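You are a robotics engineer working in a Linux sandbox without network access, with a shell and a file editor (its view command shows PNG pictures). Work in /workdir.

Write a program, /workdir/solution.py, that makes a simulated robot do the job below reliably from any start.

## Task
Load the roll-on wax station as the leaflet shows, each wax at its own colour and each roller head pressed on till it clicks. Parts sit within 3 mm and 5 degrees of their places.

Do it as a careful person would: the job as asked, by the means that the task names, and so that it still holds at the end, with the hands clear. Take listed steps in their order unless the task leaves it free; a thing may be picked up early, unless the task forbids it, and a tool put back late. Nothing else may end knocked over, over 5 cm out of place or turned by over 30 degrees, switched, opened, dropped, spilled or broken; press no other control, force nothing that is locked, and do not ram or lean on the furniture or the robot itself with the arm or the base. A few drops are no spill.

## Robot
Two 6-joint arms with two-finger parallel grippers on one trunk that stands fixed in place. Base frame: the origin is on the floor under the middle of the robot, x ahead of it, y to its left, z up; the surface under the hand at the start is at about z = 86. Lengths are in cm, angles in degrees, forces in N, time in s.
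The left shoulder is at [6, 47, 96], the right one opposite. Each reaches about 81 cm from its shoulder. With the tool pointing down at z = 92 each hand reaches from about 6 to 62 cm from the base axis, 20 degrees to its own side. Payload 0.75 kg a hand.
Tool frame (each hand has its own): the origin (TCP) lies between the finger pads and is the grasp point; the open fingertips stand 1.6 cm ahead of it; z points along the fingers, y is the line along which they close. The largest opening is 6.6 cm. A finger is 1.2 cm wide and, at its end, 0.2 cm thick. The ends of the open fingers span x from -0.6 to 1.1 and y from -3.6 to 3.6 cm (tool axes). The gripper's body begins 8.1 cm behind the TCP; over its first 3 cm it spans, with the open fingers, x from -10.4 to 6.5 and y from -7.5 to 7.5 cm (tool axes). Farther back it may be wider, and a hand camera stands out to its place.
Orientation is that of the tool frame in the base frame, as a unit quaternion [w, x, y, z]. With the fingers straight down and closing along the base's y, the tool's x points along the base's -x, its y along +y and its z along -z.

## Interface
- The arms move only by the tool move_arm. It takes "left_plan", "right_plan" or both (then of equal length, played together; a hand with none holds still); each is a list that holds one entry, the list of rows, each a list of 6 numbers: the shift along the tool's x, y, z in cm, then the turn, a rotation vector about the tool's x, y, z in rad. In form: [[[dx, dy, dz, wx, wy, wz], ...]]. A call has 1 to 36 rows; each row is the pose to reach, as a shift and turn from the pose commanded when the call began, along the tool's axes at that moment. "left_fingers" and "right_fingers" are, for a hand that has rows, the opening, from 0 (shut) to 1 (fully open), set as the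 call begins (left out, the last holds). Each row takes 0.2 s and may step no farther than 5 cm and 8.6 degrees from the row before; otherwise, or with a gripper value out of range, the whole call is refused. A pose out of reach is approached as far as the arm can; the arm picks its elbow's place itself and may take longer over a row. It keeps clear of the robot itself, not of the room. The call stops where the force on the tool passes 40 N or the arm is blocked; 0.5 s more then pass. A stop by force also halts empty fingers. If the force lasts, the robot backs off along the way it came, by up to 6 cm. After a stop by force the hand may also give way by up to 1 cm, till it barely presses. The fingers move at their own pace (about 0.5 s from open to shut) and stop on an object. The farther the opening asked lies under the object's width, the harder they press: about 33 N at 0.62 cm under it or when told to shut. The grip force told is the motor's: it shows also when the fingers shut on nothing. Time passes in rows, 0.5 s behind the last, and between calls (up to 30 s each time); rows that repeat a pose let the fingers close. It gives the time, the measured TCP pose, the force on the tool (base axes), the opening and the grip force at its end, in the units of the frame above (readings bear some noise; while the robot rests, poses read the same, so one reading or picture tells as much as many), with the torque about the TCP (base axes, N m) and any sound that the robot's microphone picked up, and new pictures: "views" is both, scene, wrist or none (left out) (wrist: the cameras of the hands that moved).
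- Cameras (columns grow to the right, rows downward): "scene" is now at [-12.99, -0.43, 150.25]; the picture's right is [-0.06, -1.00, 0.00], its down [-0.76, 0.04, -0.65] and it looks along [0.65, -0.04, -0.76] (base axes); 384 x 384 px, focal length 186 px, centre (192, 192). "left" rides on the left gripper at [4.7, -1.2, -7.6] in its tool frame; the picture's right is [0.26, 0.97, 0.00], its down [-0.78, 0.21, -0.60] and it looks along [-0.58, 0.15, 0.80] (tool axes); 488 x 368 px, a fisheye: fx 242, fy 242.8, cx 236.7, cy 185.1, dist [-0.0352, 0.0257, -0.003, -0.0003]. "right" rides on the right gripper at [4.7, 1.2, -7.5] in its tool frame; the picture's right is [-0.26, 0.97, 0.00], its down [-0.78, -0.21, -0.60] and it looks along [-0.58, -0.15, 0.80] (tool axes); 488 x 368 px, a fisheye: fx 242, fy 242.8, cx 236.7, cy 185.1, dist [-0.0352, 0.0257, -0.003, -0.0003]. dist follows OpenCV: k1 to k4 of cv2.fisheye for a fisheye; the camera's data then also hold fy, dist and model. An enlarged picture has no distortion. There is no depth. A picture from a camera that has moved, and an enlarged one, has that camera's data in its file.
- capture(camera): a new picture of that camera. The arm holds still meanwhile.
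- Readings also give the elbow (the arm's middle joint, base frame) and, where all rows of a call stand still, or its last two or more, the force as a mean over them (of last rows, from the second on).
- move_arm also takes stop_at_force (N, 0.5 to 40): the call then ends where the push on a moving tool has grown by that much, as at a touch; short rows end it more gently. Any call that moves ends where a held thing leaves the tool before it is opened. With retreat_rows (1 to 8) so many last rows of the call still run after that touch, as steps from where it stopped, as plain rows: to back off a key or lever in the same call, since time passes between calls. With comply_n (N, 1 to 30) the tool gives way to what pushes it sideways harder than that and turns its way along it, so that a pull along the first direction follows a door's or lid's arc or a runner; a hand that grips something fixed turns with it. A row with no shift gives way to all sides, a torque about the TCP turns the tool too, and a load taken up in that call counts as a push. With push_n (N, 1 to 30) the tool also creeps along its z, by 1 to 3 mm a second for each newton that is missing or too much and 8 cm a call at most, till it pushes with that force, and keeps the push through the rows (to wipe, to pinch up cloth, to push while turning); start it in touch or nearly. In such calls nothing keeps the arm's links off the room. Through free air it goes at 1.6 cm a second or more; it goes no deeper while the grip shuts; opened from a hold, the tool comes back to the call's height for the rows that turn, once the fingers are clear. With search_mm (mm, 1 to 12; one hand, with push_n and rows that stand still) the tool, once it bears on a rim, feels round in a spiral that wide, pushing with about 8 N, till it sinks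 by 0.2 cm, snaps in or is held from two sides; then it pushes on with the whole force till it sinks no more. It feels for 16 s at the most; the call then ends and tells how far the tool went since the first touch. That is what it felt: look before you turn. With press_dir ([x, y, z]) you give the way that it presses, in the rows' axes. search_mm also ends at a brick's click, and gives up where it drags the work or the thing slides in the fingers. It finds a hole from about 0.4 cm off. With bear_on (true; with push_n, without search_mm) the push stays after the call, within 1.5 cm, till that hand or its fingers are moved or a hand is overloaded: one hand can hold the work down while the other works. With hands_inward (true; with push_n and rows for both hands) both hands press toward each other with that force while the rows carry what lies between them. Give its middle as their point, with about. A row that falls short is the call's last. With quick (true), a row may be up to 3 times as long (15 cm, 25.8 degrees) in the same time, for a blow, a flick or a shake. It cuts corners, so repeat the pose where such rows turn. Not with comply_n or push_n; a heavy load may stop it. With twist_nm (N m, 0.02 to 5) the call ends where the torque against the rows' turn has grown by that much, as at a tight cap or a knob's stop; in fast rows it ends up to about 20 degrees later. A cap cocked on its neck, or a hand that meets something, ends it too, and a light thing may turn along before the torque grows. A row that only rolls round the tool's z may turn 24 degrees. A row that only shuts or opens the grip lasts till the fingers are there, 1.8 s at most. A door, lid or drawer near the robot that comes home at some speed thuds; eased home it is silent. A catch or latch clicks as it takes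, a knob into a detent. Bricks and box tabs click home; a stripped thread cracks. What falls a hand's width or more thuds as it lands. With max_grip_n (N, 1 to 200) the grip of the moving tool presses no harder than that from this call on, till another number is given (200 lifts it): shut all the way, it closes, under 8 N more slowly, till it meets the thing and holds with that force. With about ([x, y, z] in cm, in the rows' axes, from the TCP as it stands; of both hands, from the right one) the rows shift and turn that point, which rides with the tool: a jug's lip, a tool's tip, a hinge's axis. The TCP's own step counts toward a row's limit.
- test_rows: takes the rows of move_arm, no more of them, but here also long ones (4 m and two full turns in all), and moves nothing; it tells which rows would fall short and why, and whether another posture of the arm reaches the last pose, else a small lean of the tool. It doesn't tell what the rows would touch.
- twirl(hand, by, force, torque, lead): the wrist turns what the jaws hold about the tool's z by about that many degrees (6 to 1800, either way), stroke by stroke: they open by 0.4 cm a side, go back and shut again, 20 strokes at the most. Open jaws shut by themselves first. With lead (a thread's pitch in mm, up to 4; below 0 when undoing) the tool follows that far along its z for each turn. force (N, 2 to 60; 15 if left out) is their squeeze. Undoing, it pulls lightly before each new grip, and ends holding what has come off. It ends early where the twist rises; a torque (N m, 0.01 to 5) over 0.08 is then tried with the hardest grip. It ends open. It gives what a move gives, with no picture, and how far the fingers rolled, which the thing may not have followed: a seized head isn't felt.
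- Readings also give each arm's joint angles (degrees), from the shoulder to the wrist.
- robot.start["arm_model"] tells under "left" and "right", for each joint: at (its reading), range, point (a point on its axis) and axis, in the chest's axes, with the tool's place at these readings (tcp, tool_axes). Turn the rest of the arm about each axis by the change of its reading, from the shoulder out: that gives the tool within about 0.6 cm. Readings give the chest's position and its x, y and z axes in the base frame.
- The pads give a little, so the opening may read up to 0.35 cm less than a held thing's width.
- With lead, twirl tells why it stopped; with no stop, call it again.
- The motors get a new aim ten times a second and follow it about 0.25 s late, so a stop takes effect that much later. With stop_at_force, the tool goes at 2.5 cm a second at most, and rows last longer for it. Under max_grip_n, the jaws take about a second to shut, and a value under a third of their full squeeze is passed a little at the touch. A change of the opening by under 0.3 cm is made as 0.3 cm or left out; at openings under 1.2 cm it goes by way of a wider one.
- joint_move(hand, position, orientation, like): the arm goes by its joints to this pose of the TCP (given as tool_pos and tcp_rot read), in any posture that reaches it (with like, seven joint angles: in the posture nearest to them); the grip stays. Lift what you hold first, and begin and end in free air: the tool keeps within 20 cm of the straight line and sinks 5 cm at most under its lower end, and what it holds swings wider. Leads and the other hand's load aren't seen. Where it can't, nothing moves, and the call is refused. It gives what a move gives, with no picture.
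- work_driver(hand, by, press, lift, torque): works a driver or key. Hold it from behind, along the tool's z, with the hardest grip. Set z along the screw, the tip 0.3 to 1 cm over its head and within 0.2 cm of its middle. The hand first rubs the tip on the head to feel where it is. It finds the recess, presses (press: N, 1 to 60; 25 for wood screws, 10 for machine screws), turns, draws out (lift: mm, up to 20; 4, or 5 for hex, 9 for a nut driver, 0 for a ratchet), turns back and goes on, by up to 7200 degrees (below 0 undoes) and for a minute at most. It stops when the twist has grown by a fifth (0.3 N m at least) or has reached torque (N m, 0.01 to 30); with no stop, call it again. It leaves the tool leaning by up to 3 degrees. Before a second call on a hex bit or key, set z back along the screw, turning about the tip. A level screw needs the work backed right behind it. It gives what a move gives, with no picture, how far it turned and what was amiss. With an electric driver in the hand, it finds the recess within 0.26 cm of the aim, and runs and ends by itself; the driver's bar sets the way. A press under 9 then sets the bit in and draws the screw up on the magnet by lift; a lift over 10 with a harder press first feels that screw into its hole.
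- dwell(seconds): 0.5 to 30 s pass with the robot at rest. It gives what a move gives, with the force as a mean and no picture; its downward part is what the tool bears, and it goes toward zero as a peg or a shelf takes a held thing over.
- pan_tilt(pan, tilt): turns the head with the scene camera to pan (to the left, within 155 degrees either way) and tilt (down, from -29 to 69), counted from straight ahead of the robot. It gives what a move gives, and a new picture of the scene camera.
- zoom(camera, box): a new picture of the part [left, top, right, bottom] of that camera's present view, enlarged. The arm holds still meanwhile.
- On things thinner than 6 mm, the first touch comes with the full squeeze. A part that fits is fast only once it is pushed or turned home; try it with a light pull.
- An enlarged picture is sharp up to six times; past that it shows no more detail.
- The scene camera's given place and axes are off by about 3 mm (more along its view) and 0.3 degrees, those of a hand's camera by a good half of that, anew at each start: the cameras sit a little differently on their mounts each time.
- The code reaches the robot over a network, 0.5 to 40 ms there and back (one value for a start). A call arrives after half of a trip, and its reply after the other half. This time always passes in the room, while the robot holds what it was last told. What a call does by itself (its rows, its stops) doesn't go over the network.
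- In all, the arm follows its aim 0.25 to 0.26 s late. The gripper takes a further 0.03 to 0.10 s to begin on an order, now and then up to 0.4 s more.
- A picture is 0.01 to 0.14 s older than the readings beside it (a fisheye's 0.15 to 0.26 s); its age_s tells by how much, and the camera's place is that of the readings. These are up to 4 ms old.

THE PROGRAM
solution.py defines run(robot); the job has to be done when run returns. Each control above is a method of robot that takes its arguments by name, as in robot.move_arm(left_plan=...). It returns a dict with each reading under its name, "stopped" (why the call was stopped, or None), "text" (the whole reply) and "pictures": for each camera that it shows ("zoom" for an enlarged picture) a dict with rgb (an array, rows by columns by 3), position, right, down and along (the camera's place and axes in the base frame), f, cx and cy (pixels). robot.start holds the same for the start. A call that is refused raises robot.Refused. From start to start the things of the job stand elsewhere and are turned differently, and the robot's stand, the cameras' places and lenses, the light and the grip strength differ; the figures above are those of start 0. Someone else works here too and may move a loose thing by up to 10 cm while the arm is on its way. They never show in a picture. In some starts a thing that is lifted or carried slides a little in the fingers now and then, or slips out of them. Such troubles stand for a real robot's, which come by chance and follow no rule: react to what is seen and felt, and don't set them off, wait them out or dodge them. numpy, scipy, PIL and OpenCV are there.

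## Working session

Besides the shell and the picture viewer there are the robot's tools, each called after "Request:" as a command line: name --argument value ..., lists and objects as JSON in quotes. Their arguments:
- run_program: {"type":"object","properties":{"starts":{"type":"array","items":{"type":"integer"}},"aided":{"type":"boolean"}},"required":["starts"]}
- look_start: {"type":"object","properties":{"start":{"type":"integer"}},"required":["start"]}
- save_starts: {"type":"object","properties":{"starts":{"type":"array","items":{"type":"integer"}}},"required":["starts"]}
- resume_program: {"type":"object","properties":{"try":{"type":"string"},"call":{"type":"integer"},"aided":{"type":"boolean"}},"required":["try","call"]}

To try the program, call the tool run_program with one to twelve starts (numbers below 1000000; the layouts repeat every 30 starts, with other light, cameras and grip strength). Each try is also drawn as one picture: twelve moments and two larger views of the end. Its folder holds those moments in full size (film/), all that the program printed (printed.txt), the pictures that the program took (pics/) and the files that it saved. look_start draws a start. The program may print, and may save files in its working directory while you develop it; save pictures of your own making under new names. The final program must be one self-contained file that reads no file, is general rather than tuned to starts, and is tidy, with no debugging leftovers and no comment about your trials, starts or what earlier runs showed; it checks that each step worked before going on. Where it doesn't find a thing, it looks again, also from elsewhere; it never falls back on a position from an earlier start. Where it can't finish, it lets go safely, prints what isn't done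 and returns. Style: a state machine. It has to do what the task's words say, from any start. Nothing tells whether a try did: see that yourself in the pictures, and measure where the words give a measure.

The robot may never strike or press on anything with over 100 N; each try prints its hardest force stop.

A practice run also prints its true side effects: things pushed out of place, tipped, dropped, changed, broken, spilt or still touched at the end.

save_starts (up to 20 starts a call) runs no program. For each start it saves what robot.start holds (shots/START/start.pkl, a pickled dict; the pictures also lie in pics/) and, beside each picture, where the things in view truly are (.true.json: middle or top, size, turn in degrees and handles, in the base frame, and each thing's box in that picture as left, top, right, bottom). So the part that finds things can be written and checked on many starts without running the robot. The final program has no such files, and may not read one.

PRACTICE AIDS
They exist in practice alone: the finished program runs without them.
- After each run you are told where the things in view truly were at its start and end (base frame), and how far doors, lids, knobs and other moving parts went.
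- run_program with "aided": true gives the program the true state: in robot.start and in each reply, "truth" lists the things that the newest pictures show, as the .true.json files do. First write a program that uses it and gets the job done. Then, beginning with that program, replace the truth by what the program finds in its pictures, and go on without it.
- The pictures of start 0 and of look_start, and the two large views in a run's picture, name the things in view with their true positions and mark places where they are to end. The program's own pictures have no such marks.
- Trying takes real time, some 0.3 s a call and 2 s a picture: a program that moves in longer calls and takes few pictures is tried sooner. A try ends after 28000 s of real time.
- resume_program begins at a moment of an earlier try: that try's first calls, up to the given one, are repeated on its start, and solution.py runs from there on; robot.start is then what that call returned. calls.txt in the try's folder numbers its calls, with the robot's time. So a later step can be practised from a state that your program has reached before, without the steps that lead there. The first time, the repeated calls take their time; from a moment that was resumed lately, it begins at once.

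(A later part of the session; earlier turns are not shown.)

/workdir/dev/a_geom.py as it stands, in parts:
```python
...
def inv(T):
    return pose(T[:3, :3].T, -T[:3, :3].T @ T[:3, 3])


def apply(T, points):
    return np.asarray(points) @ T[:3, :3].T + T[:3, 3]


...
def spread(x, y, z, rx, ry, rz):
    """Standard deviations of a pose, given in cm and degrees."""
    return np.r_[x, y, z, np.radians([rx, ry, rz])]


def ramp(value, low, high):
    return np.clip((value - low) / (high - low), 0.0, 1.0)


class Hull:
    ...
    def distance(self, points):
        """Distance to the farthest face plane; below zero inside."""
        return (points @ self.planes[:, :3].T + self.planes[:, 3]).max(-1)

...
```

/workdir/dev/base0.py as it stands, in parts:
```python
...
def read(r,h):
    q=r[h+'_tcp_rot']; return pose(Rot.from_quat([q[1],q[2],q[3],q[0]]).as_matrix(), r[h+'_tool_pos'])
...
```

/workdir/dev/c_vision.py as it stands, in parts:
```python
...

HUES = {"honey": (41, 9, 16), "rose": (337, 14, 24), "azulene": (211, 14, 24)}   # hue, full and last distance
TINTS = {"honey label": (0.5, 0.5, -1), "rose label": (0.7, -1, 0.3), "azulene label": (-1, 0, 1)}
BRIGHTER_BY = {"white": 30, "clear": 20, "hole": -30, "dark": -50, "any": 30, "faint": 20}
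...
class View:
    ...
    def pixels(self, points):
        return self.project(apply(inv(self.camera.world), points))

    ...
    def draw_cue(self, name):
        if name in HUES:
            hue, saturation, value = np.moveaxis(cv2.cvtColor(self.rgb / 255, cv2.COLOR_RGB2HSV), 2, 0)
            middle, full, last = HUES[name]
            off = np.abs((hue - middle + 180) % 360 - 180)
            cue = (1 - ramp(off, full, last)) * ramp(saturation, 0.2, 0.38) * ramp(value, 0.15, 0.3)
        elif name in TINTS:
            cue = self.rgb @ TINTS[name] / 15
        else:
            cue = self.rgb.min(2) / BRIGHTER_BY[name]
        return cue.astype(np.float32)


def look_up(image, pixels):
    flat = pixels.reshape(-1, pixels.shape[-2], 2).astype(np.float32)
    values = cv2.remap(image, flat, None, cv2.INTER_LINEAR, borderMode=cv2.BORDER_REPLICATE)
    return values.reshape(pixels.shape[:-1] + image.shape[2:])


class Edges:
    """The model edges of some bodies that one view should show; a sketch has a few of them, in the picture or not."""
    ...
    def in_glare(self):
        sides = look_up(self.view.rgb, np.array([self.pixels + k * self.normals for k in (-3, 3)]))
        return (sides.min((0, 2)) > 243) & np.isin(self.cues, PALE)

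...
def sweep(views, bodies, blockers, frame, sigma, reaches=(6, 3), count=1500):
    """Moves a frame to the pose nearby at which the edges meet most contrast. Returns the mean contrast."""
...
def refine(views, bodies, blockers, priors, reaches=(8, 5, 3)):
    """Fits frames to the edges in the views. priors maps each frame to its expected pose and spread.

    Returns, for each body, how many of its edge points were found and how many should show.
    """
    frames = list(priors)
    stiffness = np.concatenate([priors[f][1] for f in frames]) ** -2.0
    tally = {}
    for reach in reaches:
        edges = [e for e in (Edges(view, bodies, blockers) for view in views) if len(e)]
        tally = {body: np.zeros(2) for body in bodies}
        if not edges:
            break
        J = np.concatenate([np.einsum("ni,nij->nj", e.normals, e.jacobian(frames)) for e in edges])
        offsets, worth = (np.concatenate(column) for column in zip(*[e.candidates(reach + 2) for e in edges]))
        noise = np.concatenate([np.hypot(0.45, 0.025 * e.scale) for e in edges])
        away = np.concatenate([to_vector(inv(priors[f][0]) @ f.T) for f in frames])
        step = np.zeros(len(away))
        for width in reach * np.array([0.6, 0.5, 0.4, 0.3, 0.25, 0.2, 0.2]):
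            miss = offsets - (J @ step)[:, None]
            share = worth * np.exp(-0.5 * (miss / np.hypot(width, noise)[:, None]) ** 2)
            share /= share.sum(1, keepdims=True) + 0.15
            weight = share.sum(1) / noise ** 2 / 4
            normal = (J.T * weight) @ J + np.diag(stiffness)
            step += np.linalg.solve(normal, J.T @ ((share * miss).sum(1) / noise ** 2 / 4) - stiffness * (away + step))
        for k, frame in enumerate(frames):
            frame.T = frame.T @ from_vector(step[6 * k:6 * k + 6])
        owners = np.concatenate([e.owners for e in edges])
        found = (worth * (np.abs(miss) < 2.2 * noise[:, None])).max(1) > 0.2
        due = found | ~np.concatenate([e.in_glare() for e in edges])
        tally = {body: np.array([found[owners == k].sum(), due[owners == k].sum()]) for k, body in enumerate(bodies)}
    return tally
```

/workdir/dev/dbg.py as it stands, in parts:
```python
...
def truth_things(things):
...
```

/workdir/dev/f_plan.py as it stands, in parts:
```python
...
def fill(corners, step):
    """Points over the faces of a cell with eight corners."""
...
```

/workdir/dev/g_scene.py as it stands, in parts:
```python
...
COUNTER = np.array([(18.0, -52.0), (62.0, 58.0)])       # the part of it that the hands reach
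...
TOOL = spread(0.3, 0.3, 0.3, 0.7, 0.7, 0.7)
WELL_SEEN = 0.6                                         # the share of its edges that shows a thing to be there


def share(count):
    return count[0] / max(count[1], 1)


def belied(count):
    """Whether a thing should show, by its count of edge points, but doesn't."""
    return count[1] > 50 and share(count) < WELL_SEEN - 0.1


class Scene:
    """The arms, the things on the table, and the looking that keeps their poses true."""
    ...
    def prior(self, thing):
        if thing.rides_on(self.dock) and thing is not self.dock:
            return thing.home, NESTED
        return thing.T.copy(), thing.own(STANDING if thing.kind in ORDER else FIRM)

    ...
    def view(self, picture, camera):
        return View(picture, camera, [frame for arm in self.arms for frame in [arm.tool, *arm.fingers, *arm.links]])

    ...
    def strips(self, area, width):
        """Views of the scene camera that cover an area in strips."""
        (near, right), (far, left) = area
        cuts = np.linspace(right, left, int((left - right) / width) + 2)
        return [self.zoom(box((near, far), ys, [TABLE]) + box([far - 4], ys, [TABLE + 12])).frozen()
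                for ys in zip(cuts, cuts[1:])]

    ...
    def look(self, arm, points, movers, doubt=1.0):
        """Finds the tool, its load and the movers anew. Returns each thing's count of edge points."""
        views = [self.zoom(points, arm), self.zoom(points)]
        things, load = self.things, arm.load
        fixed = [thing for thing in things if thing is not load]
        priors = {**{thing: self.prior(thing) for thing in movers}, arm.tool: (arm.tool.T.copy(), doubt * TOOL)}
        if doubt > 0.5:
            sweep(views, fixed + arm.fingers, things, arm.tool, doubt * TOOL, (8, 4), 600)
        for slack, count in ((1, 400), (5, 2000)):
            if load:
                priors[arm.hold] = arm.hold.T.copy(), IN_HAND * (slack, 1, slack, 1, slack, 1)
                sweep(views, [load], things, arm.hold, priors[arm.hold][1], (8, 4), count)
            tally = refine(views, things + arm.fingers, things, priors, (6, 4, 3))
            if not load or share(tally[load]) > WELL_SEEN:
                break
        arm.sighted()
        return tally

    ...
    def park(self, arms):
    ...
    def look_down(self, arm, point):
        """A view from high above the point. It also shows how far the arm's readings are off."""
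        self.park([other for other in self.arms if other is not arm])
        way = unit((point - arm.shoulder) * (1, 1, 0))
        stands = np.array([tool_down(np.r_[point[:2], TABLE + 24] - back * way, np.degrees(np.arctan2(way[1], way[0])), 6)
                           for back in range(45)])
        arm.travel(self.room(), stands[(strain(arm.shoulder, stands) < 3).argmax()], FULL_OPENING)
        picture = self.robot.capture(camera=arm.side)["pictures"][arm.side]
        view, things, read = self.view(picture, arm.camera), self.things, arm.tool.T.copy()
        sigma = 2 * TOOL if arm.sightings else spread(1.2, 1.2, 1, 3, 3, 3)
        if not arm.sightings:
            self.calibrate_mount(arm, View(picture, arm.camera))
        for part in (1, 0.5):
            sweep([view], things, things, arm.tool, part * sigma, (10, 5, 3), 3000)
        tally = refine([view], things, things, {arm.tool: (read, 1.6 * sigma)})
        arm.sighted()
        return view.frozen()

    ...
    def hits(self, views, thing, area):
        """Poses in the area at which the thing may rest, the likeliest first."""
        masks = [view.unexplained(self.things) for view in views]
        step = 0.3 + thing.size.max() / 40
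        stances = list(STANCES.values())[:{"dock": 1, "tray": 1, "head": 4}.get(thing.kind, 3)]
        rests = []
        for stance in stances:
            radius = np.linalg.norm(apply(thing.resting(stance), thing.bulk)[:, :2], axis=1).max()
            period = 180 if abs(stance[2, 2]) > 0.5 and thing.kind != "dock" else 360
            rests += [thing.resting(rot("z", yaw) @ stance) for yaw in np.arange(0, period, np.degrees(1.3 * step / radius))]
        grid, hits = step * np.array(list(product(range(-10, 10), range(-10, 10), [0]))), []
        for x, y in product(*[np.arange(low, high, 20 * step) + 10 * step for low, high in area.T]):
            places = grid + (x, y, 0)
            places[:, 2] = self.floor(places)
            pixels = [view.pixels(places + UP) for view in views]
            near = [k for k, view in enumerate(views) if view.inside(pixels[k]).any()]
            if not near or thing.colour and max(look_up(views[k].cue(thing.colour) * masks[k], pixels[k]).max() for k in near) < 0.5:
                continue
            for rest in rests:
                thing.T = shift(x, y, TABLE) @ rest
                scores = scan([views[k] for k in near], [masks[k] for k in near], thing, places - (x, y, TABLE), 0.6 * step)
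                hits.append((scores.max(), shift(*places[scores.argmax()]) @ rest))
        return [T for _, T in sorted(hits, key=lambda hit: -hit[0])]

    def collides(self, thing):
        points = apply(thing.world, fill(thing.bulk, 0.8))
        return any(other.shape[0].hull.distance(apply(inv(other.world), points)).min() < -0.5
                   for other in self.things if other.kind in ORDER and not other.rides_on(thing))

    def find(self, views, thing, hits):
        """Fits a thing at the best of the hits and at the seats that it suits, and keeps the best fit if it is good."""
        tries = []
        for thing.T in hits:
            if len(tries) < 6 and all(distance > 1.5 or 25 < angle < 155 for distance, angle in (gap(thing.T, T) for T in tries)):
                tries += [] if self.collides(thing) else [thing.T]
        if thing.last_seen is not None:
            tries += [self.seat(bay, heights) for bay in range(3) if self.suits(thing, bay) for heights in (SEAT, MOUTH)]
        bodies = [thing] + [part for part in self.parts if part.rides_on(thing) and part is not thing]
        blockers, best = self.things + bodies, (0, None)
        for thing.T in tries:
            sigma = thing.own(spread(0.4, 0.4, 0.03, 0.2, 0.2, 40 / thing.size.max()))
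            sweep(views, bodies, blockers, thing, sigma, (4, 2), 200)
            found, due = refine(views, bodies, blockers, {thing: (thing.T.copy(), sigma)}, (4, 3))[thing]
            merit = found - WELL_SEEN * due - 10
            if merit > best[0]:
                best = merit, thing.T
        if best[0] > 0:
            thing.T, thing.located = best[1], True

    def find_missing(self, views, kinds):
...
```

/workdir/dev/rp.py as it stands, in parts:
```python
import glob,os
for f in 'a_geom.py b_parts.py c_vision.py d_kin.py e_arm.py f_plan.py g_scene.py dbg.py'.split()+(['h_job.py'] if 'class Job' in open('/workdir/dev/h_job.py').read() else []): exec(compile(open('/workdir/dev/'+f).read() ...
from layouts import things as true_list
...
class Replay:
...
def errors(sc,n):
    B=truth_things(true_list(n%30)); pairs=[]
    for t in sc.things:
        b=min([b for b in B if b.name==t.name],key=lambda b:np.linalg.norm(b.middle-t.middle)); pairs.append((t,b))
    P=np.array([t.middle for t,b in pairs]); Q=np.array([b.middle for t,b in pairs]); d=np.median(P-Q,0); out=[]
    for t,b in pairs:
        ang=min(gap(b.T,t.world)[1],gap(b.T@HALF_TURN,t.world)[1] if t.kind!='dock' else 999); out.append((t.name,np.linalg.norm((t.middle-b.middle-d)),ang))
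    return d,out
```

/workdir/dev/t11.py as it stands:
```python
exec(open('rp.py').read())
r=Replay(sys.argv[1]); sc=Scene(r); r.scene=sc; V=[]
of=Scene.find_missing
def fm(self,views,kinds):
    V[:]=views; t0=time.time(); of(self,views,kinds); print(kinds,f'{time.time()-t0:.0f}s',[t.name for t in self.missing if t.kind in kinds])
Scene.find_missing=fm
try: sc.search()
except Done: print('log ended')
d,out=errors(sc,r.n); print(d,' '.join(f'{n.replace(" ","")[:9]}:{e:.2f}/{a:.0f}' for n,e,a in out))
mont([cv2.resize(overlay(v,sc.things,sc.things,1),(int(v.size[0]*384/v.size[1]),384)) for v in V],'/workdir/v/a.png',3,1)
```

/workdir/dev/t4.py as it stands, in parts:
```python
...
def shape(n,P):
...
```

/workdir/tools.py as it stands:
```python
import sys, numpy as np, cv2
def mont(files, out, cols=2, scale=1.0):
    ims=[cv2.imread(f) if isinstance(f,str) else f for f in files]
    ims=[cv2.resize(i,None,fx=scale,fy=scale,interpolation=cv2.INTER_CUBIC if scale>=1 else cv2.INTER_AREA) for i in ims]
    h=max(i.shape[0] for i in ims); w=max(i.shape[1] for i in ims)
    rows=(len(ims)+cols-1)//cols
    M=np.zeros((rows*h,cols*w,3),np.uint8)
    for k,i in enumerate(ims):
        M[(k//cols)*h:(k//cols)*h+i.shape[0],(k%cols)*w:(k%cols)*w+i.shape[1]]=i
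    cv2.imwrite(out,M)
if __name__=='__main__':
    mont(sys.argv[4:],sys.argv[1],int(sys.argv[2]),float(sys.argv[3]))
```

Request:
run_program --starts '[5,0,4,9,11,14]' --aided true

```text
start 5: the program ran to its end; ended at 34 s after 19 calls; force stops 0; side effects: none; picture: runs/013_start5/film.png
truly, at the start (base frame, cm): wax heater dock middle [32.9, 20.7, 87.7], turned -108.0 degrees; cartridge heater middle [38.8, -5.1, 91.3], turned -91.0 degrees; honey wax refill middle [31.8, -24.6, 92.0], turned -91.0 degrees; dust cover middle [25.9, -34.2, 87.7], turned -91.0 degrees; cartridge heater middle [38.5, -14.9, 91.3], turned -91.0 degrees; rose wax refill middle [32.6, -3.2, 92.0], turned 76.0 degrees; dust cover middle [32.1, -34.4, 87.7], turned -91.0 degrees; cartridge heater middle [38.3, -24.7, 91.3], turned -91.0 degrees; azulene wax refill middle [32.0, -14.8, 92.0], turned -91.0 degrees; dust cover middle [38.3, -34.5, 87.7], turned -91.0 degrees; yellow roller head middle [26.3, -17.4, 87.5], turned 54.0 degrees; pink roller head middle [25.7, -24.4, 87.8], turned -91.0 degrees; blue roller head middle [26.7, -1.6, 87.5], turned 165.0 degrees; waxing parts tray middle [32.4, -19.7, 86.4], turned -91.0 degrees; practice pad middle [54.5, 0.0, 87.1], turned -90.0 degrees; open clay mask tub middle [53.0, 22.0, 87.5], turned -90.0 degrees
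truly, at the end (base frame, cm): wax heater dock middle [32.9, 20.7, 87.7], turned -108.0 degrees; cartridge heater middle [38.8, -5.1, 91.3], turned -91.0 degrees; honey wax refill middle [31.8, -24.6, 92.0], turned -91.0 degrees; dust cover middle [25.9, -34.2, 87.7], turned -91.0 degrees; cartridge heater middle [38.5, -14.9, 91.3], turned -91.0 degrees; rose wax refill middle [32.6, -3.2, 92.0], turned 76.0 degrees; dust cover middle [32.1, -34.4, 87.7], turned -91.0 degrees; cartridge heater middle [38.3, -24.7, 91.3], turned -91.0 degrees; azulene wax refill middle [32.0, -14.8, 92.0], turned -91.0 degrees; dust cover middle [38.3, -34.5, 87.7], turned -91.0 degrees; yellow roller head middle [26.3, -17.4, 87.5], turned 54.0 degrees; pink roller head middle [25.7, -24.4, 87.8], turned -91.0 degrees; blue roller head middle [26.7, -1.6, 87.5], turned 165.0 degrees; wax station leaflet middle [34.6, 59.8, 99.3], turned -95.0 degrees; waxing parts tray middle [32.4, -19.7, 86.4], turned -91.0 degrees; facial sponge middle [52.0, -40.0, 87.2]
True []

start 0: the program ran to its end; ended at 29 s after 19 calls; force stops 0; side effects: none; picture: runs/013_start0/film.png
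truly, at the start (base frame, cm): wax heater dock middle [42.2, 14.7, 87.7], turned -88.0 degrees; cartridge heater middle [48.4, -6.8, 91.3], turned -90.0 degrees; honey wax refill middle [36.0, -27.0, 92.0], turned 43.0 degrees; dust cover middle [36.2, -38.5, 87.7], turned 42.0 degrees; cartridge heater middle [48.4, -16.6, 91.3], turned -90.0 degrees; rose wax refill middle [42.1, -3.2, 92.0], turned 22.0 degrees; dust cover middle [42.5, -36.2, 87.7], turned -90.0 degrees; cartridge heater middle [48.5, -26.4, 91.3], turned -90.0 degrees; azulene wax refill middle [41.9, -16.6, 92.0], turned -90.0 degrees; dust cover middle [48.7, -36.2, 87.7], turned -90.0 degrees; yellow roller head middle [36.2, -14.3, 87.5], turned 47.0 degrees; pink roller head middle [37.2, -21.2, 87.5], turned 30.0 degrees; blue roller head middle [35.8, -6.8, 87.8], turned -90.0 degrees; wax station leaflet middle [43.5, 57.0, 99.3], turned -84.0 degrees; waxing parts tray middle [42.4, -21.5, 86.4], turned -90.0 degrees; mask bowl middle [65.0, 49.0, 89.1], turned 90.0 degrees
truly, at the end (base frame, cm): wax heater dock middle [42.2, 14.7, 87.7], turned -88.0 degrees; cartridge heater middle [48.4, -6.8, 91.3], turned -90.0 degrees; honey wax refill middle [36.0, -27.0, 92.0], turned 43.0 degrees; dust cover middle [36.2, -38.5, 87.7], turned 42.0 degrees; cartridge heater middle [48.4, -16.6, 91.3], turned -90.0 degrees; rose wax refill middle [42.1, -3.2, 92.0], turned 22.0 degrees; dust cover middle [42.5, -36.2, 87.7], turned -90.0 degrees; cartridge heater middle [48.5, -26.4, 91.3], turned -90.0 degrees; azulene wax refill middle [41.9, -16.6, 92.0], turned -90.0 degrees; dust cover middle [48.7, -36.2, 87.7], turned -90.0 degrees; yellow roller head middle [36.2, -14.3, 87.5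], turned 47.0 degrees; pink roller head middle [37.2, -21.2, 87.5], turned 30.0 degrees; blue roller head middle [35.8, -6.8, 87.8], turned -90.0 degrees; wax station leaflet middle [43.5, 57.0, 99.3], turned -84.0 degrees; waxing parts tray middle [42.4, -21.5, 86.4], turned -90.0 degrees
True []

start 4: the program ran to its end; ended at 38 s after 19 calls; force stops 0; side effects: none; picture: runs/013_start4/film.png
truly, at the start (base frame, cm): wax heater dock middle [32.0, 24.7, 87.7], turned 89.0 degrees; cartridge heater middle [39.0, 1.0, 91.3], turned -91.0 degrees; honey wax refill middle [32.2, -18.4, 92.0], turned -91.0 degrees; dust cover middle [26.3, -28.1, 87.7], turned -91.0 degrees; cartridge heater middle [38.9, -7.3, 91.3], turned 150.0 degrees; rose wax refill middle [32.5, 1.2, 92.0], turned -91.0 degrees; dust cover middle [32.5, -28.2, 87.7], turned -91.0 degrees; cartridge heater middle [38.7, -18.5, 91.3], turned -91.0 degrees; azulene wax refill middle [32.4, -8.6, 92.0], turned -91.0 degrees; dust cover middle [38.7, -28.4, 87.7], turned -91.0 degrees; yellow roller head middle [26.3, -6.3, 87.5], turned 175.0 degrees; pink roller head middle [27.1, -16.2, 87.5], turned 171.0 degrees; blue roller head middle [26.1, 3.3, 87.5], turned 41.0 degrees; waxing parts tray middle [32.8, -13.5, 86.4], turned -91.0 degrees; practice pad middle [54.5, -16.0, 87.1], turned -90.0 degrees; facial sponge middle [52.0, -35.0, 87.2]
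truly, at the end (base frame, cm): wax heater dock middle [32.0, 24.7, 87.7], turned 89.0 degrees; cartridge heater middle [39.0, 1.0, 91.3], turned -91.0 degrees; honey wax refill middle [32.2, -18.4, 92.0], turned -91.0 degrees; dust cover middle [26.3, -28.1, 87.7], turned -91.0 degrees; cartridge heater middle [38.9, -7.3, 91.3], turned 150.0 degrees; rose wax refill middle [32.5, 1.2, 92.0], turned -91.0 degrees; dust cover middle [32.5, -28.2, 87.7], turned -91.0 degrees; cartridge heater middle [38.7, -18.5, 91.3], turned -91.0 degrees; azulene wax refill middle [32.4, -8.6, 92.0], turned -91.0 degrees; dust cover middle [38.7, -28.4, 87.7], turned -91.0 degrees; yellow roller head middle [26.3, -6.3, 87.5], turned 175.0 degrees; pink roller head middle [27.1, -16.2, 87.5], turned 171.0 degrees; blue roller head middle [26.1, 3.3, 87.5], turned 41.0 degrees; wax station leaflet middle [35.0, 61.1, 99.3], turned -96.0 degrees; waxing parts tray middle [32.8, -13.5, 86.4], turned -91.0 degrees; facial sponge middle [52.0, -35.0, 87.2]
truly, parts that move: palettes drawer slides from 0 (shut) to 308 (open) mm: 0 at the start, 0 to 0 on the way, 0 at the end
True []

start 9: the program ran to its end; ended at 36 s after 19 calls; force stops 0; side effects: none; picture: runs/013_start9/film.png
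truly, at the start (base frame, cm): wax heater dock middle [35.8, 24.7, 87.7], turned -99.0 degrees; cartridge heater middle [40.2, 0.3, 91.3], turned -89.0 degrees; honey wax refill middle [34.0, -19.4, 92.0], turned -89.0 degrees; dust cover middle [28.5, -29.3, 87.7], turned -89.0 degrees; cartridge heater middle [38.7, -9.4, 91.3], turned -76.0 degrees; rose wax refill middle [35.0, 0.8, 92.0], turned -117.0 degrees; dust cover middle [34.8, -31.2, 87.7], turned 146.0 degrees; cartridge heater middle [40.5, -19.3, 91.3], turned -89.0 degrees; azulene wax refill middle [33.9, -9.7, 92.0], turned -89.0 degrees; dust cover middle [40.9, -29.1, 87.7], turned -89.0 degrees; yellow roller head middle [28.8, -12.2, 87.5], turned -36.0 degrees; pink roller head middle [28.4, -18.7, 87.5], turned 100.0 degrees; blue roller head middle [27.6, 0.0, 87.8], turned -89.0 degrees; waxing parts tray middle [34.4, -14.5, 86.4], turned -89.0 degrees; facial sponge middle [52.0, -35.0, 87.2]; practice pad middle [54.5, -16.0, 87.1], turned -90.0 degrees
truly, at the end (base frame, cm): wax heater dock middle [35.8, 24.7, 87.7], turned -99.0 degrees; cartridge heater middle [40.2, 0.3, 91.3], turned -89.0 degrees; honey wax refill middle [34.0, -19.4, 92.0], turned -89.0 degrees; dust cover middle [28.5, -29.3, 87.7], turned -89.0 degrees; cartridge heater middle [38.7, -9.4, 91.3], turned -76.0 degrees; rose wax refill middle [35.0, 0.8, 92.0], turned -117.0 degrees; dust cover middle [34.8, -31.2, 87.7], turned 146.0 degrees; cartridge heater middle [40.5, -19.3, 91.3], turned -89.0 degrees; azulene wax refill middle [33.9, -9.7, 92.0], turned -89.0 degrees; dust cover middle [40.9, -29.1, 87.7], turned -89.0 degrees; yellow roller head middle [28.8, -12.2, 87.5], turned -36.0 degrees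; pink roller head middle [28.4, -18.7, 87.5], turned 100.0 degrees; blue roller head middle [27.6, 0.0, 87.8], turned -89.0 degrees; wax station leaflet middle [32.6, 66.3, 99.3], turned -90.0 degrees; waxing parts tray middle [34.4, -14.5, 86.4], turned -89.0 degrees; facial sponge middle [52.0, -35.0, 87.2]
truly, parts that move: palettes drawer slides from 0 (shut) to 308 (open) mm: 0 at the start, 0 to 0 on the way, 0 at the end
True []

start 11: the program ran to its end; ended at 36 s after 19 calls; force stops 0; side effects: none; picture: runs/013_start11/film.png
truly, at the start (base frame, cm): wax heater dock middle [36.0, 21.4, 87.7], turned 69.0 degrees; cartridge heater middle [39.9, -1.4, 91.3], turned -91.0 degrees; honey wax refill middle [26.7, -16.3, 92.0], turned -39.0 degrees; dust cover middle [27.1, -30.6, 87.7], turned -91.0 degrees; cartridge heater middle [39.7, -11.2, 91.3], turned -91.0 degrees; rose wax refill middle [33.4, -1.3, 92.0], turned -91.0 degrees; dust cover middle [33.3, -30.7, 87.7], turned -91.0 degrees; cartridge heater middle [38.3, -23.1, 91.3], turned 89.0 degrees; azulene wax refill middle [33.2, -11.1, 92.0], turned -91.0 degrees; dust cover middle [39.5, -30.8, 87.7], turned -91.0 degrees; yellow roller head middle [28.2, -8.8, 87.5], turned 149.0 degrees; pink roller head middle [28.0, -24.6, 87.5], turned 4.0 degrees; blue roller head middle [27.3, -1.2, 87.8], turned -91.0 degrees; facial sponge middle [52.0, -40.0, 87.2]; waxing parts tray middle [33.6, -16.0, 86.4], turned -91.0 degrees; practice pad middle [54.5, -21.0, 87.1], turned -90.0 degrees
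truly, at the end (base frame, cm): wax heater dock middle [36.0, 21.4, 87.7], turned 69.0 degrees; cartridge heater middle [39.9, -1.4, 91.3], turned -91.0 degrees; honey wax refill middle [26.7, -16.3, 92.0], turned -39.0 degrees; dust cover middle [27.1, -30.6, 87.7], turned -91.0 degrees; cartridge heater middle [39.7, -11.2, 91.3], turned -91.0 degrees; rose wax refill middle [33.4, -1.3, 92.0], turned -91.0 degrees; dust cover middle [33.3, -30.7, 87.7], turned -91.0 degrees; cartridge heater middle [38.3, -23.1, 91.3], turned 89.0 degrees; azulene wax refill middle [33.2, -11.1, 92.0], turned -91.0 degrees; dust cover middle [39.5, -30.8, 87.7], turned -91.0 degrees; yellow roller head middle [28.2, -8.8, 87.5], turned 149.0 degrees; pink roller head middle [28.0, -24.6, 87.5], turned 4.0 degrees; blue roller head middle [27.3, -1.2, 87.8], turned -91.0 degrees; wax station leaflet middle [38.0, 59.4, 99.3], turned -90.0 degrees; waxing parts tray middle [33.6, -16.0, 86.4], turned -91.0 degrees; facial sponge middle [52.0, -40.0, 87.2]
True []

start 14: the program ran to its end; ended at 37 s after 19 calls; force stops 0; side effects: none; picture: runs/013_start14/film.png
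truly, at the start (base frame, cm): wax heater dock middle [35.1, 35.1, 87.7], turned 108.0 degrees; cartridge heater middle [39.4, 11.0, 91.3], turned 43.0 degrees; honey wax refill middle [32.4, -10.4, 92.0], turned -106.0 degrees; dust cover middle [25.9, -18.2, 87.7], turned -3.0 degrees; cartridge heater middle [38.7, 2.1, 91.3], turned -91.0 degrees; rose wax refill middle [32.4, 12.0, 92.0], turned -91.0 degrees; dust cover middle [32.4, -17.4, 87.7], turned -91.0 degrees; cartridge heater middle [38.6, -7.7, 91.3], turned -91.0 degrees; azulene wax refill middle [32.6, 3.4, 92.0], turned 6.0 degrees; dust cover middle [38.5, -15.1, 87.7], turned 148.0 degrees; yellow roller head middle [26.1, 2.3, 87.8], turned -91.0 degrees; pink roller head middle [31.2, -2.5, 87.5], turned 70.0 degrees; blue roller head middle [26.7, 13.9, 87.5], turned 46.0 degrees; waxing parts tray middle [32.6, -2.7, 86.4], turned -91.0 degrees; practice pad middle [54.5, -6.0, 87.1], turned -90.0 degrees; practice pad middle [54.5, 15.0, 87.1], turned -90.0 degrees
truly, at the end (base frame, cm): wax heater dock middle [35.1, 35.1, 87.7], turned 108.0 degrees; cartridge heater middle [39.4, 11.0, 91.3], turned 43.0 degrees; honey wax refill middle [32.4, -10.4, 92.0], turned -106.0 degrees; dust cover middle [25.9, -18.2, 87.7], turned -3.0 degrees; cartridge heater middle [38.7, 2.1, 91.3], turned -91.0 degrees; rose wax refill middle [32.4, 12.0, 92.0], turned -91.0 degrees; dust cover middle [32.4, -17.4, 87.7], turned -91.0 degrees; cartridge heater middle [38.6, -7.7, 91.3], turned -91.0 degrees; azulene wax refill middle [32.6, 3.4, 92.0], turned 6.0 degrees; dust cover middle [38.5, -15.1, 87.7], turned 148.0 degrees; yellow roller head middle [26.1, 2.3, 87.8], turned -91.0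 degrees; pink roller head middle [31.2, -2.5, 87.5], turned 70.0 degrees; blue roller head middle [26.7, 13.9, 87.5], turned 46.0 degrees; open clay mask tub middle [53.0, 37.0, 87.5], turned -90.0 degrees; facial sponge middle [52.0, -25.0, 87.2]; facial sponge middle [55.0, -34.0, 87.2]
True []
```

```bash
cd /workdir/dev; sed -i "s#'/workdir/v/a.png'#f'/workdir/v/s{r.n}.png'#" t11.py; export OMP_NUM_THREADS=1 OPENBLAS_NUM_THREADS=1; time (for s in 5 0 4 9 11 14; do echo 013_start$s; done | xargs -P2 -I{} sh -c 'python3 t11.py {} > /tmp/{}.txt 2>&1'); for s in 5 0 4 9 11 14; do echo "== $s"; cat /tmp/013_start$s.txt; done
```

```text
== 5
('dock', 'tray') 14s []
('refill', 'heater') 17s []
('heater', 'refill', 'head', 'cover') 28s ['rose head']
log ended
[.42 -.33 -.02] dock:0.43/1 tray:0.24/0 honeyrefi:0.02/1 roserefil:0.23/1 azulenere:0.08/1 heater:0.02/0 heater:0.02/0 heater:0.02/0 honeyhead:0.08/1 azulenehe:0.29/1 cover:0.07/0 cover:0.06/0 cover:0.06/0
== 0
('dock', 'tray') 14s []
('refill', 'heater') 19s []
('heater', 'refill', 'head', 'cover') 28s []
[.12 .49 -.05] dock:0.32/1 tray:0.05/1 honeyrefi:0.08/0 roserefil:0.11/1 azulenere:0.02/1 heater:0.05/1 heater:0.05/1 heater:0.06/1 honeyhead:0.06/0 rosehead:0.06/0 azulenehe:0.12/0 cover:0.13/1 cover:0.13/1 cover:0.13/1
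== 4
('dock', 'tray') 12s []
('refill', 'heater') 18s []
('heater', 'refill', 'head', 'cover') 33s []
[-.39 .19 -.03] dock:0.16/0 tray:0.09/1 honeyrefi:0.02/0 roserefil:0.05/0 azulenere:0.05/0 heater:0.09/0 heater:0.09/0 heater:0.09/0 honeyhead:0.03/0 rosehead:0.04/1 azulenehe:0.10/0 cover:0.14/0 cover:0.06/1 cover:0.06/1
== 9
('dock', 'tray') 12s []
('refill', 'heater') 19s []
('heater', 'refill', 'head', 'cover') 50s []
[.14 -.18 .01] dock:0.12/1 tray:0.02/0 honeyrefi:0.04/0 roserefil:0.02/0 azulenere:0.08/0 heater:0.02/0 heater:0.02/0 heater:0.02/0 honeyhead:0.05/0 rosehead:0.08/1 azulenehe:0.11/0 cover:0.02/0 cover:0.02/0 cover:0.02/0
== 11
('dock', 'tray') 17s []
('refill', 'heater') 25s []
('heater', 'refill', 'head', 'cover') 46s ['rose head']
log ended
[-.15 -.16 -.02] dock:0.11/0 tray:0.07/1 honeyrefi:0.12/1 roserefil:0.04/0 azulenere:0.02/0 heater:0.02/0 heater:0.02/0 heater:0.02/0 honeyhead:0.07/0 azulenehe:0.07/1 cover:0.05/0 cover:0.05/0 cover:0.05/0
== 14
('dock', 'tray') 16s []
('refill', 'heater') 19s []
('heater', 'refill', 'head', 'cover') 45s []
[-.55 -.03 -.03] dock:0.12/0 tray:0.09/1 honeyrefi:0.05/0 roserefil:0.05/0 azulenere:0.05/0 heater:0.02/1 heater:0.02/1 heater:0.02/1 honeyhead:0.02/1 rosehead:0.02/0 azulenehe:0.06/0 cover:0.07/0 cover:0.08/0 cover:0.08/0
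real	3m52.583s
user	7m26.946s
sys	0m3.217s
```

```bash
cd /workdir; python3 tools.py v/a.png 1 1 v/s5.png v/s11.png; python3 -c "
import cv2; im=cv2.imread('/workdir/v/a.png'); print(im.shape); cv2.imwrite('/workdir/v/a.png',cv2.resize(im,None,fx=.8,fy=.8,interpolation=cv2.INTER_AREA))"
```

```text
(1536, 1527, 3)
```

View /workdir/v/a.png

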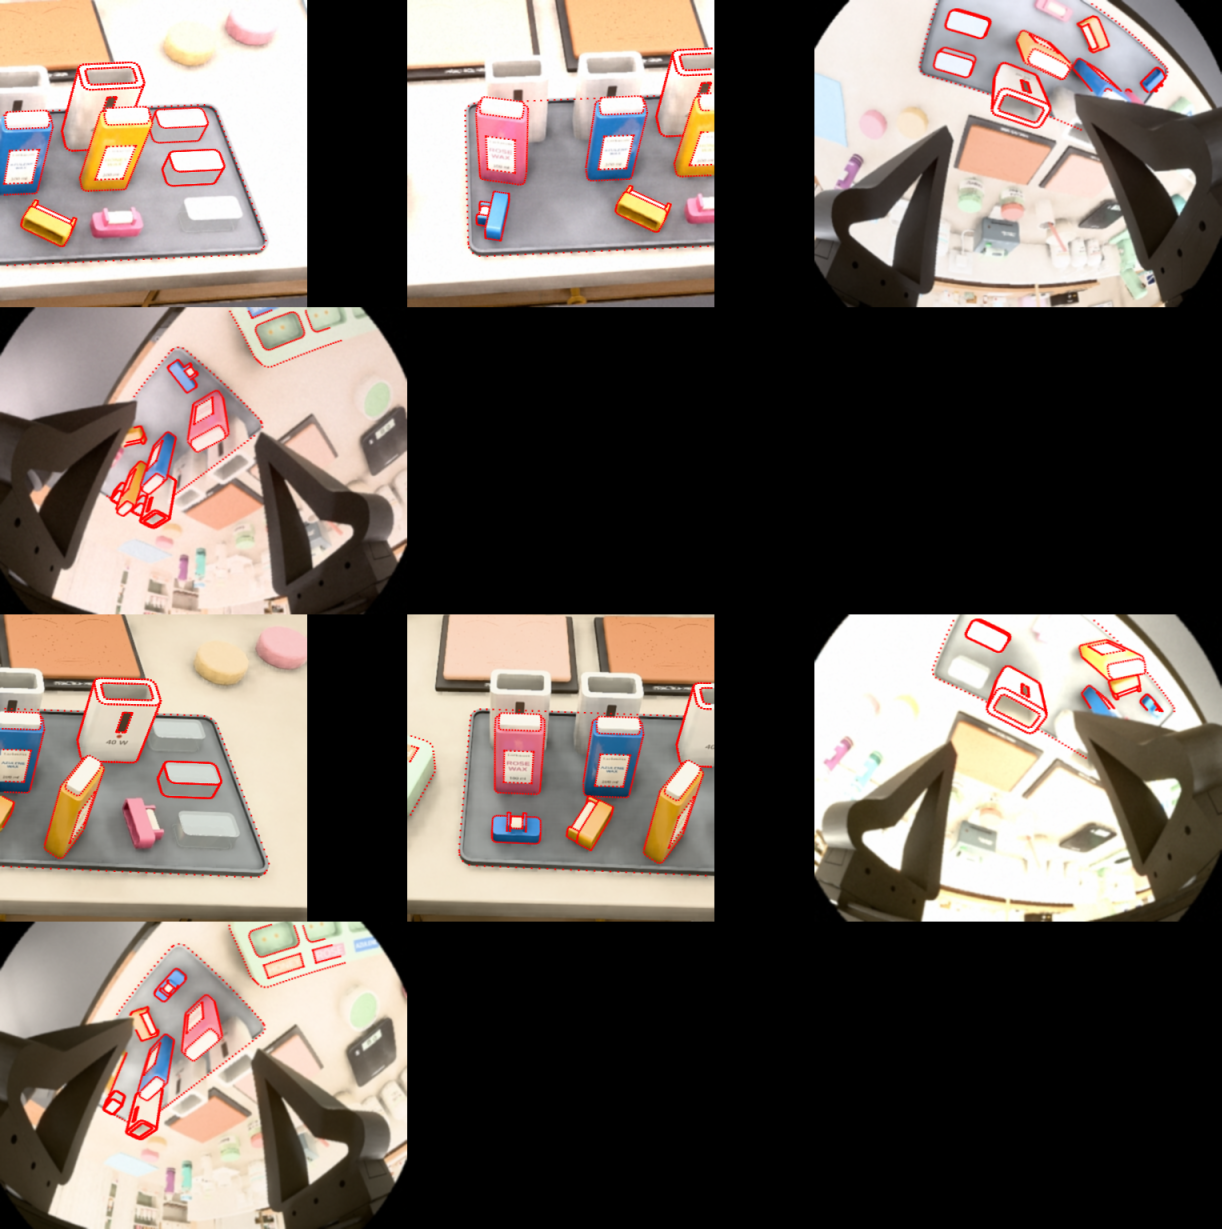

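```bash
cd /workdir/runs; python3 - <<'E'
import glob,cv2,json,numpy as np,os
def st(f):
    g=cv2.imread(f).astype(float); l=((g/255)**2.2).mean(2); h,w=l.shape
    return f"{g.mean():.0f}/{100*(g.min(2)>245).mean():.0f}%"
for r in sorted(glob.glob('013*')):
    print(r,' '.join(os.path.basename(f)[4]+':'+st(f) for f in sorted(glob.glob(r+'/pics/*.png'))))
F=sorted(glob.glob('011_start1/pics/*.png'))
print(' '.join(os.path.basename(f)[4]+st(f) for f in F if cv2.imread(f).shape[1]==488))
print(' '.join(os.path.basename(f)[4]+st(f) for f in F if cv2.imread(f).shape[1]==384))
E
```

```text
013_start0 l:176/24% r:169/4% s:160/1% z:160/0% z:155/0% z:156/1% z:184/0% z:168/0% z:194/0% r:160/0% l:166/4% z:184/0% z:173/0% z:198/0%
013_start11 l:158/0% r:188/50% s:165/1% z:167/0% z:165/1% z:159/1% z:176/0% z:168/0% z:199/0% r:180/41% l:159/0% z:174/0% z:174/0% z:198/0%
013_start14 l:163/0% r:142/0% s:168/1% z:174/0% z:165/1% z:168/1% z:184/2% z:177/4% z:195/1% r:150/0% l:165/5% z:180/2% z:182/3% z:188/1%
013_start4 l:171/8% r:138/0% s:172/3% z:174/1% z:168/2% z:166/1% z:181/2% z:172/3% z:200/2% r:124/0% l:172/26% z:177/2% z:179/3% z:199/2%
013_start5 l:167/1% r:176/32% s:201/30% z:201/39% z:199/33% z:198/39% z:205/38% z:193/29% z:221/56% r:160/3% l:152/0% z:200/35% z:201/39% z:224/56%
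013_start9 l:165/1% r:149/0% s:173/3% z:173/1% z:171/2% z:165/1% z:185/2% z:177/2% z:210/2% r:151/0% l:160/0% z:181/2% z:188/3% z:204/1%
l178/41% r162/2% l168/11% z142/5% z189/17% z182/4% z183/10% z191/23% r142/0% z129/0% z113/0% z118/0% z140/6% z174/6% z176/10% z183/13% z183/7% z138/0% z135/0% z139/5% z150/7% z146/6% z149/10% z155/2% z170/29% z161/8% z163/17% z151/2% z188/30% z138/0% z117/0% z121/0% z133/5% z126/0% z127/0% z184/22% z181/13% z158/0% z187/7%
s168/12% z185/3% z163/3% z171/9% z188/6% z188/6% z189/6% z187/6% z148/4% z153/6% z158/6% z155/5% z182/8% z181/7% z183/5% z184/6% z151/3% z151/4% z151/4% z150/3% z145/1% z146/1% z168/6% z167/6% z167/6% z166/6% z164/6% z171/6% z160/4% z146/2% z146/2% z148/2% z149/2% z149/2% z173/5% z172/5% z168/5% z173/6%
```

```bash
cd /workdir/dev; python3 - <<'E'
def sub(f,a,b,n=1):
    s=open(f).read(); assert s.count(a)>=1,(f,a); open(f,'w').write(s.replace(a,b,n))
sub('c_vision.py','''HUES = {"honey": (41, 9, 16), "rose": (337, 14, 24), "azulene": (211, 14, 24)}   # hue, full and last distance
''','''HUES = {"honey": (46, 15, 0.17), "rose": (327, 25, 0.05), "azulene": (206, 22, 0.15)}   # hue, range, least saturation
''')
sub('c_vision.py','''            middle, full, last = HUES[name]
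            off = np.abs((hue - middle + 180) % 360 - 180)
            cue = (1 - ramp(off, full, last)) * ramp(saturation, 0.2, 0.38) * ramp(value, 0.15, 0.3)
''','''            middle, width, least = HUES[name]
            off = np.abs((hue - middle + 180) % 360 - 180)
            vivid = np.sqrt(ramp(saturation * ramp(value, 0.1, 0.35), least, least + 0.3))
            cue = (1 - ramp(off, width, width + 8)) * vivid
''')
sub('g_scene.py','''        points = apply(thing.world, fill(thing.bulk, 0.8))
        return any(other.shape[0].hull.distance(apply(inv(other.world), points)).min() < -0.5
''','''        points = 0.7 * apply(thing.world, fill(thing.bulk, 1.0)) + 0.3 * thing.middle
        return any(other.shape[0].hull.distance(apply(inv(other.world), points)).min() < -0.1
''')
sub('g_scene.py','''            found, due = refine(views, bodies, blockers, {thing: (thing.T.copy(), sigma)}, (4, 3))[thing]
            merit = found - WELL_SEEN * due - 10
            if merit > best[0]:
                best = merit, thing.T
        if best[0] > 0:
            thing.T, thing.located = best[1], True
''','''            counts = refine(views, bodies, blockers, {thing: (thing.T.copy(), sigma)}, (4, 3))[thing]
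            merit = (counts[:, 0] - 0.5 * counts[:, 1]).sum()
            if merit > best[0] and shown(counts) and not self.collides(thing):
                best = merit, thing.T
        if best[0] > 0:
            thing.T, thing.located = best[1], True
''')
sub('g_scene.py','''WELL_SEEN = 0.6                                         # the share of its edges that shows a thing to be there


def share(count):
    return count[0] / max(count[1], 1)


def belied(count):
    """Whether a thing should show, by its count of edge points, but doesn't."""
    return count[1] > 50 and share(count) < WELL_SEEN - 0.1
''','''

def shown(counts):
    """Whether the counts of edge points (found and due, by view) show a thing: all together, or clearly in one view."""
    found, due = counts.T
    return found.sum() > 0.6 * due.sum() + 8 or (found > 0.7 * due + 8).any()


def belied(counts):
    """Whether a thing should show but doesn't."""
    found, due = counts.sum(0)
    return found < 0.55 * due - 8 and not shown(counts)
''')
sub('g_scene.py','if not load or share(tally[load]) > WELL_SEEN:','if not load or shown(tally[load]):')
sub('g_scene.py','''max(look_up(views[k].cue(thing.colour) * masks[k], pixels[k]).max() for k in near) < 0.5''','''max(look_up(views[k].cue(thing.colour) * masks[k], pixels[k]).max() for k in near) < 0.6''')
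sub('g_scene.py','for back in range(45)]','for back in range(6, 45)]')
sub('c_vision.py','''    Returns, for each body, how many of its edge points were found and how many should show.
''','''    Returns, for each body and view, how many of its edge points were found and how many should show.
''')
sub('c_vision.py','''    tally = {}
    for reach in reaches:
        edges = [e for e in (Edges(view, bodies, blockers) for view in views) if len(e)]
        tally = {body: np.zeros(2) for body in bodies}
        if not edges:
            break
''','''    for reach in reaches:
        edges = [e for e in (Edges(view, bodies, blockers) for view in views) if len(e)]
        if not edges:
            return {body: np.zeros((len(views), 2)) for body in bodies}
''')
s=open('c_vision.py').read()
s=s[:s.index("        owners = np.concatenate([e.owners for e in edges])")]+'''    found = (worth * (np.abs(miss) < 2.2 * noise[:, None])).max(1) > 0.2
    due = found | ~np.concatenate([e.in_glare() for e in edges])
    counts = np.zeros((len(bodies), len(views), 2))
    owners, sources = np.concatenate([(e.owners, np.full(len(e), views.index(e.view))) for e in edges], 1)
    np.add.at(counts, (owners, sources), np.c_[found, due])
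    return dict(zip(bodies, counts))
'''
open('c_vision.py','w').write(s)
sub('rp.py',"b=min([b for b in B if b.name==t.name],key=lambda b:np.linalg.norm(b.middle-t.middle)); pairs.append((t,b))","b=min([b for b in B if b.name==t.name],key=lambda b:np.linalg.norm(b.middle-t.middle)); pairs.append((t,b)); B.remove(b)")
E
cat >> t11.py <<'E'
T=refine(V,sc.things,sc.things,{sc.dock:sc.prior(sc.dock)})
for t in sc.things: print(t.name[:12],' '.join(f'{f:.0f}/{d:.0f}' for f,d in T[t] if d),end=' | ')
E
export OMP_NUM_THREADS=1 OPENBLAS_NUM_THREADS=1; time (for s in 5 0 4 9 11 14; do echo 013_start$s; done | xargs -P2 -I{} sh -c 'python3 t11.py {} > /tmp/{}.txt 2>&1'); for s in 5 0 4 9 11 14; do echo; echo "== $s"; tail -n +2 /tmp/013_start$s.txt | cut -c1-700; done
```

```text
== 5
('refill', 'heater') 21s []
('heater', 'refill', 'head', 'cover') 31s []
[.31 -.28 -.01] dock:0.34/1 tray:0.17/0 honeyrefi:0.10/1 roserefil:0.17/0 azulenere:0.10/1 heater:0.11/0 heater:0.10/1 heater:0.12/1 honeyhead:0.03/1 rosehead:0.09/1 azulenehe:0.21/1 cover:0.15/0 cover:0.15/0 cover:0.16/0
dock 155/155 | tray 72/76 65/69 52/65 34/57 | honey refill 181/187 95/96 155/206 107/170 | rose refill 179/189 8/8 184/192 | azulene refi 142/146 166/191 92/130 144/189 | heater 134/146 102/117 211/223 136/172 | heater 78/91 143/165 90/101 187/224 | heater 137/148 174/196 | honey head 134/138 133/138 132/141 64/80 | rose head 126/150 61/71 79/116 14/14 | azulene head 110/129 81/111 104/131 | cover 106/131 136/136 44/73 | cover 123/138 106/134 42/82 | cover 123/138 | 

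== 0
('refill', 'heater') 22s []
('heater', 'refill', 'head', 'cover') 32s []
[.08 .47 -.03] dock:0.31/1 tray:0.02/1 honeyrefi:0.06/0 roserefil:0.11/0 azulenere:0.03/1 heater:0.07/1 heater:0.08/0 heater:0.16/1 honeyhead:0.04/1 rosehead:0.07/0 azulenehe:0.10/0 cover:0.15/1 cover:0.12/1 cover:0.12/0
dock 22/27 1/1 325/379 | tray 57/74 59/63 31/34 36/53 | honey refill 188/191 9/9 64/88 96/109 | rose refill 146/200 64/66 183/189 | azulene refi 90/93 188/191 153/193 142/189 | heater 224/229 107/110 212/227 87/156 | heater 51/51 164/173 36/42 181/229 | heater 185/194 4/5 142/184 | honey head 21/27 129/138 120/131 114/138 | rose head 114/123 113/123 79/94 89/117 | azulene head 123/142 36/39 103/140 | cover 106/138 131/137 75/97 | cover 104/118 96/135 53/90 | cover 124/137 14/14 | 

== 4
('refill', 'heater') 20s []
('heater', 'refill', 'head', 'cover') 27s []
[-.42 .19 -.01] dock:0.15/0 tray:0.11/1 honeyrefi:0.02/0 roserefil:0.05/0 azulenere:0.03/0 heater:0.07/0 heater:0.12/0 heater:0.14/0 honeyhead:0.01/0 rosehead:0.05/0 azulenehe:0.11/0 cover:0.12/0 cover:0.06/0 cover:0.04/0
dock 0/1 102/118 | tray 75/75 68/68 55/68 24/71 | honey refill 188/191 29/29 162/206 97/167 | rose refill 189/192 163/205 | azulene refi 62/65 179/192 54/88 132/200 | heater 178/182 55/62 205/228 98/150 | heater 185/191 129/150 | heater 8/9 184/195 111/140 132/203 | honey head 108/117 117/140 131/155 | rose head 103/119 64/74 122/138 44/63 | azulene head 112/124 49/75 106/133 | cover 123/137 136/136 41/59 | cover 111/138 106/135 25/63 | cover 109/138 19/20 | 

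== 9
('refill', 'heater') 19s []
('heater', 'refill', 'head', 'cover') 37s []
[.14 -.16 0] dock:0.12/1 tray:0.03/0 honeyrefi:0.05/0 roserefil:0.03/0 azulenere:0.06/0 heater:0.02/0 heater:0.07/1 heater:0.04/0 honeyhead:0.02/0 rosehead:0.08/0 azulenehe:0.11/0 cover:0.06/0 cover:0.06/0 cover:0.10/0
dock 16/20 124/140 | tray 67/75 58/67 54/69 30/70 | honey refill 189/192 87/87 169/206 141/181 | rose refill 186/192 184/192 | azulene refi 105/109 183/192 52/85 139/200 | heater 179/184 107/111 208/228 145/176 | heater 73/75 159/163 51/69 165/202 | heater 160/170 121/131 | honey head 116/137 123/137 105/142 104/116 | rose head 117/127 64/70 89/122 27/46 | azulene head 128/151 75/121 102/146 | cover 116/138 136/136 43/81 | cover 103/117 120/136 53/78 | cover 111/138 1/1 | 

== 11
('refill', 'heater') 20s []
('heater', 'refill', 'head', 'cover') 42s ['cover', 'cover']
log ended
[-.13 -.18 -.01] dock:0.05/0 tray:0.03/1 honeyrefi:0.10/1 roserefil:0.02/0 azulenere:0.04/0 heater:0.08/0 heater:0.01/0 heater:0.06/0 honeyhead:0.03/0 rosehead:0.08/1 azulenehe:0.04/1 cover:0.09/1
dock 28/39 222/227 | tray 69/76 63/72 18/57 38/69 | honey refill 176/201 174/201 126/191 36/36 | rose refill 190/193 164/188 | azulene refi 109/113 168/192 47/79 152/188 | heater 216/223 74/81 89/148 144/204 | heater 94/95 171/180 54/79 184/217 | heater 192/192 156/174 | honey head 25/26 127/145 58/117 111/128 | rose head 116/130 8/76 0/11 | azulene head 123/153 43/72 101/146 | cover 112/138 80/109 91/138 | 

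== 14
('refill', 'heater') 20s []
('heater', 'refill', 'head', 'cover') 43s []
[-.56 -.04 -.02] dock:0.10/0 tray:0.06/1 honeyrefi:0.04/0 roserefil:0.06/0 azulenere:0.06/0 heater:0.02/1 heater:0.03/1 heater:0.16/0 honeyhead:0.03/1 rosehead:0.03/0 azulenehe:0.03/0 cover:0.06/0 cover:0.03/0 cover:0.04/0
dock 83/93 79/83 12/18 | tray 68/74 71/72 25/63 17/52 | honey refill 190/193 6/6 149/206 10/10 | rose refill 183/192 110/139 | azulene refi 47/50 175/201 113/119 165/206 | heater 142/143 197/205 191/215 196/209 | heater 185/200 61/75 200/221 184/228 | heater 188/196 126/168 202/225 | honey head 51/60 152/184 138/165 139/167 | rose head 118/124 118/124 51/120 79/115 | azulene head 114/124 | cover 67/89 134/136 41/48 | cover 114/138 101/126 | cover 105/137 20/20 | 
real	3m49.177s
user	7m22.152s
sys	0m2.884s
```

```bash
cd /workdir/dev; cat > t12.py <<'E'
exec(open('rp.py').read())
ims=[]
for n in (5,0,4,9,11,14):
    r=Replay(f'013_start{n}'); sc=Scene(r); r.scene=sc
    sc.park(sc.arms); sc.strips(COUNTER,40); V=sc.strips(np.array([(20,-20),(40,20)]),24)
    B=truth_things(true_list(r.n%30)); sweep(V,B,B,sc.camera,spread(.3,.3,.4,.3,.3,.3),(5,3),400)
    C=[b for b in B if b.kind=='cover']
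    t=refine(V,B,B,{sc.camera:(sc.camera.T.copy(),spread(.3,.3,.5,.4,.4,.4)),**{b:(b.T.copy(),spread(.05,.05,.02,.05,.05,.5)) for b in B}})
    v=V[0]; g=np.linalg.norm(v.rgb[:,2:]-v.rgb[:,:-2],axis=2)/2
    print(n,[t[c][0] for c in C],'noise',np.percentile(g,[25,50]))
    p=v.pixels(np.mean([c.middle for c in C],0)).astype(int); im=np.pad(v.rgb,((100,100),(100,100),(0,0)))[p[1]:p[1]+200,p[0]+20:p[0]+180,::-1]
    ims.append(im.astype(np.uint8))
mont(ims,'/workdir/v/a.png',3,2)
E
python3 t12.py
```

```text
5 [array([124, 138]), array([124, 138]), array([106, 132])] noise [.54 1.09]
0 [array([124, 137]), array([106, 118]), array([112, 138])] noise [.6 1.11]
4 [array([109, 138]), array([108, 138]), array([120, 137])] noise [.5 .99]
9 [array([110, 138]), array([95, 117]), array([113, 138])] noise [.47 .9]
11 [array([116, 138]), array([115, 138]), array([112, 121])] noise [.33 .66]
14 [array([112, 137]), array([109, 138]), array([64, 88])] noise [.66 1.25]
```

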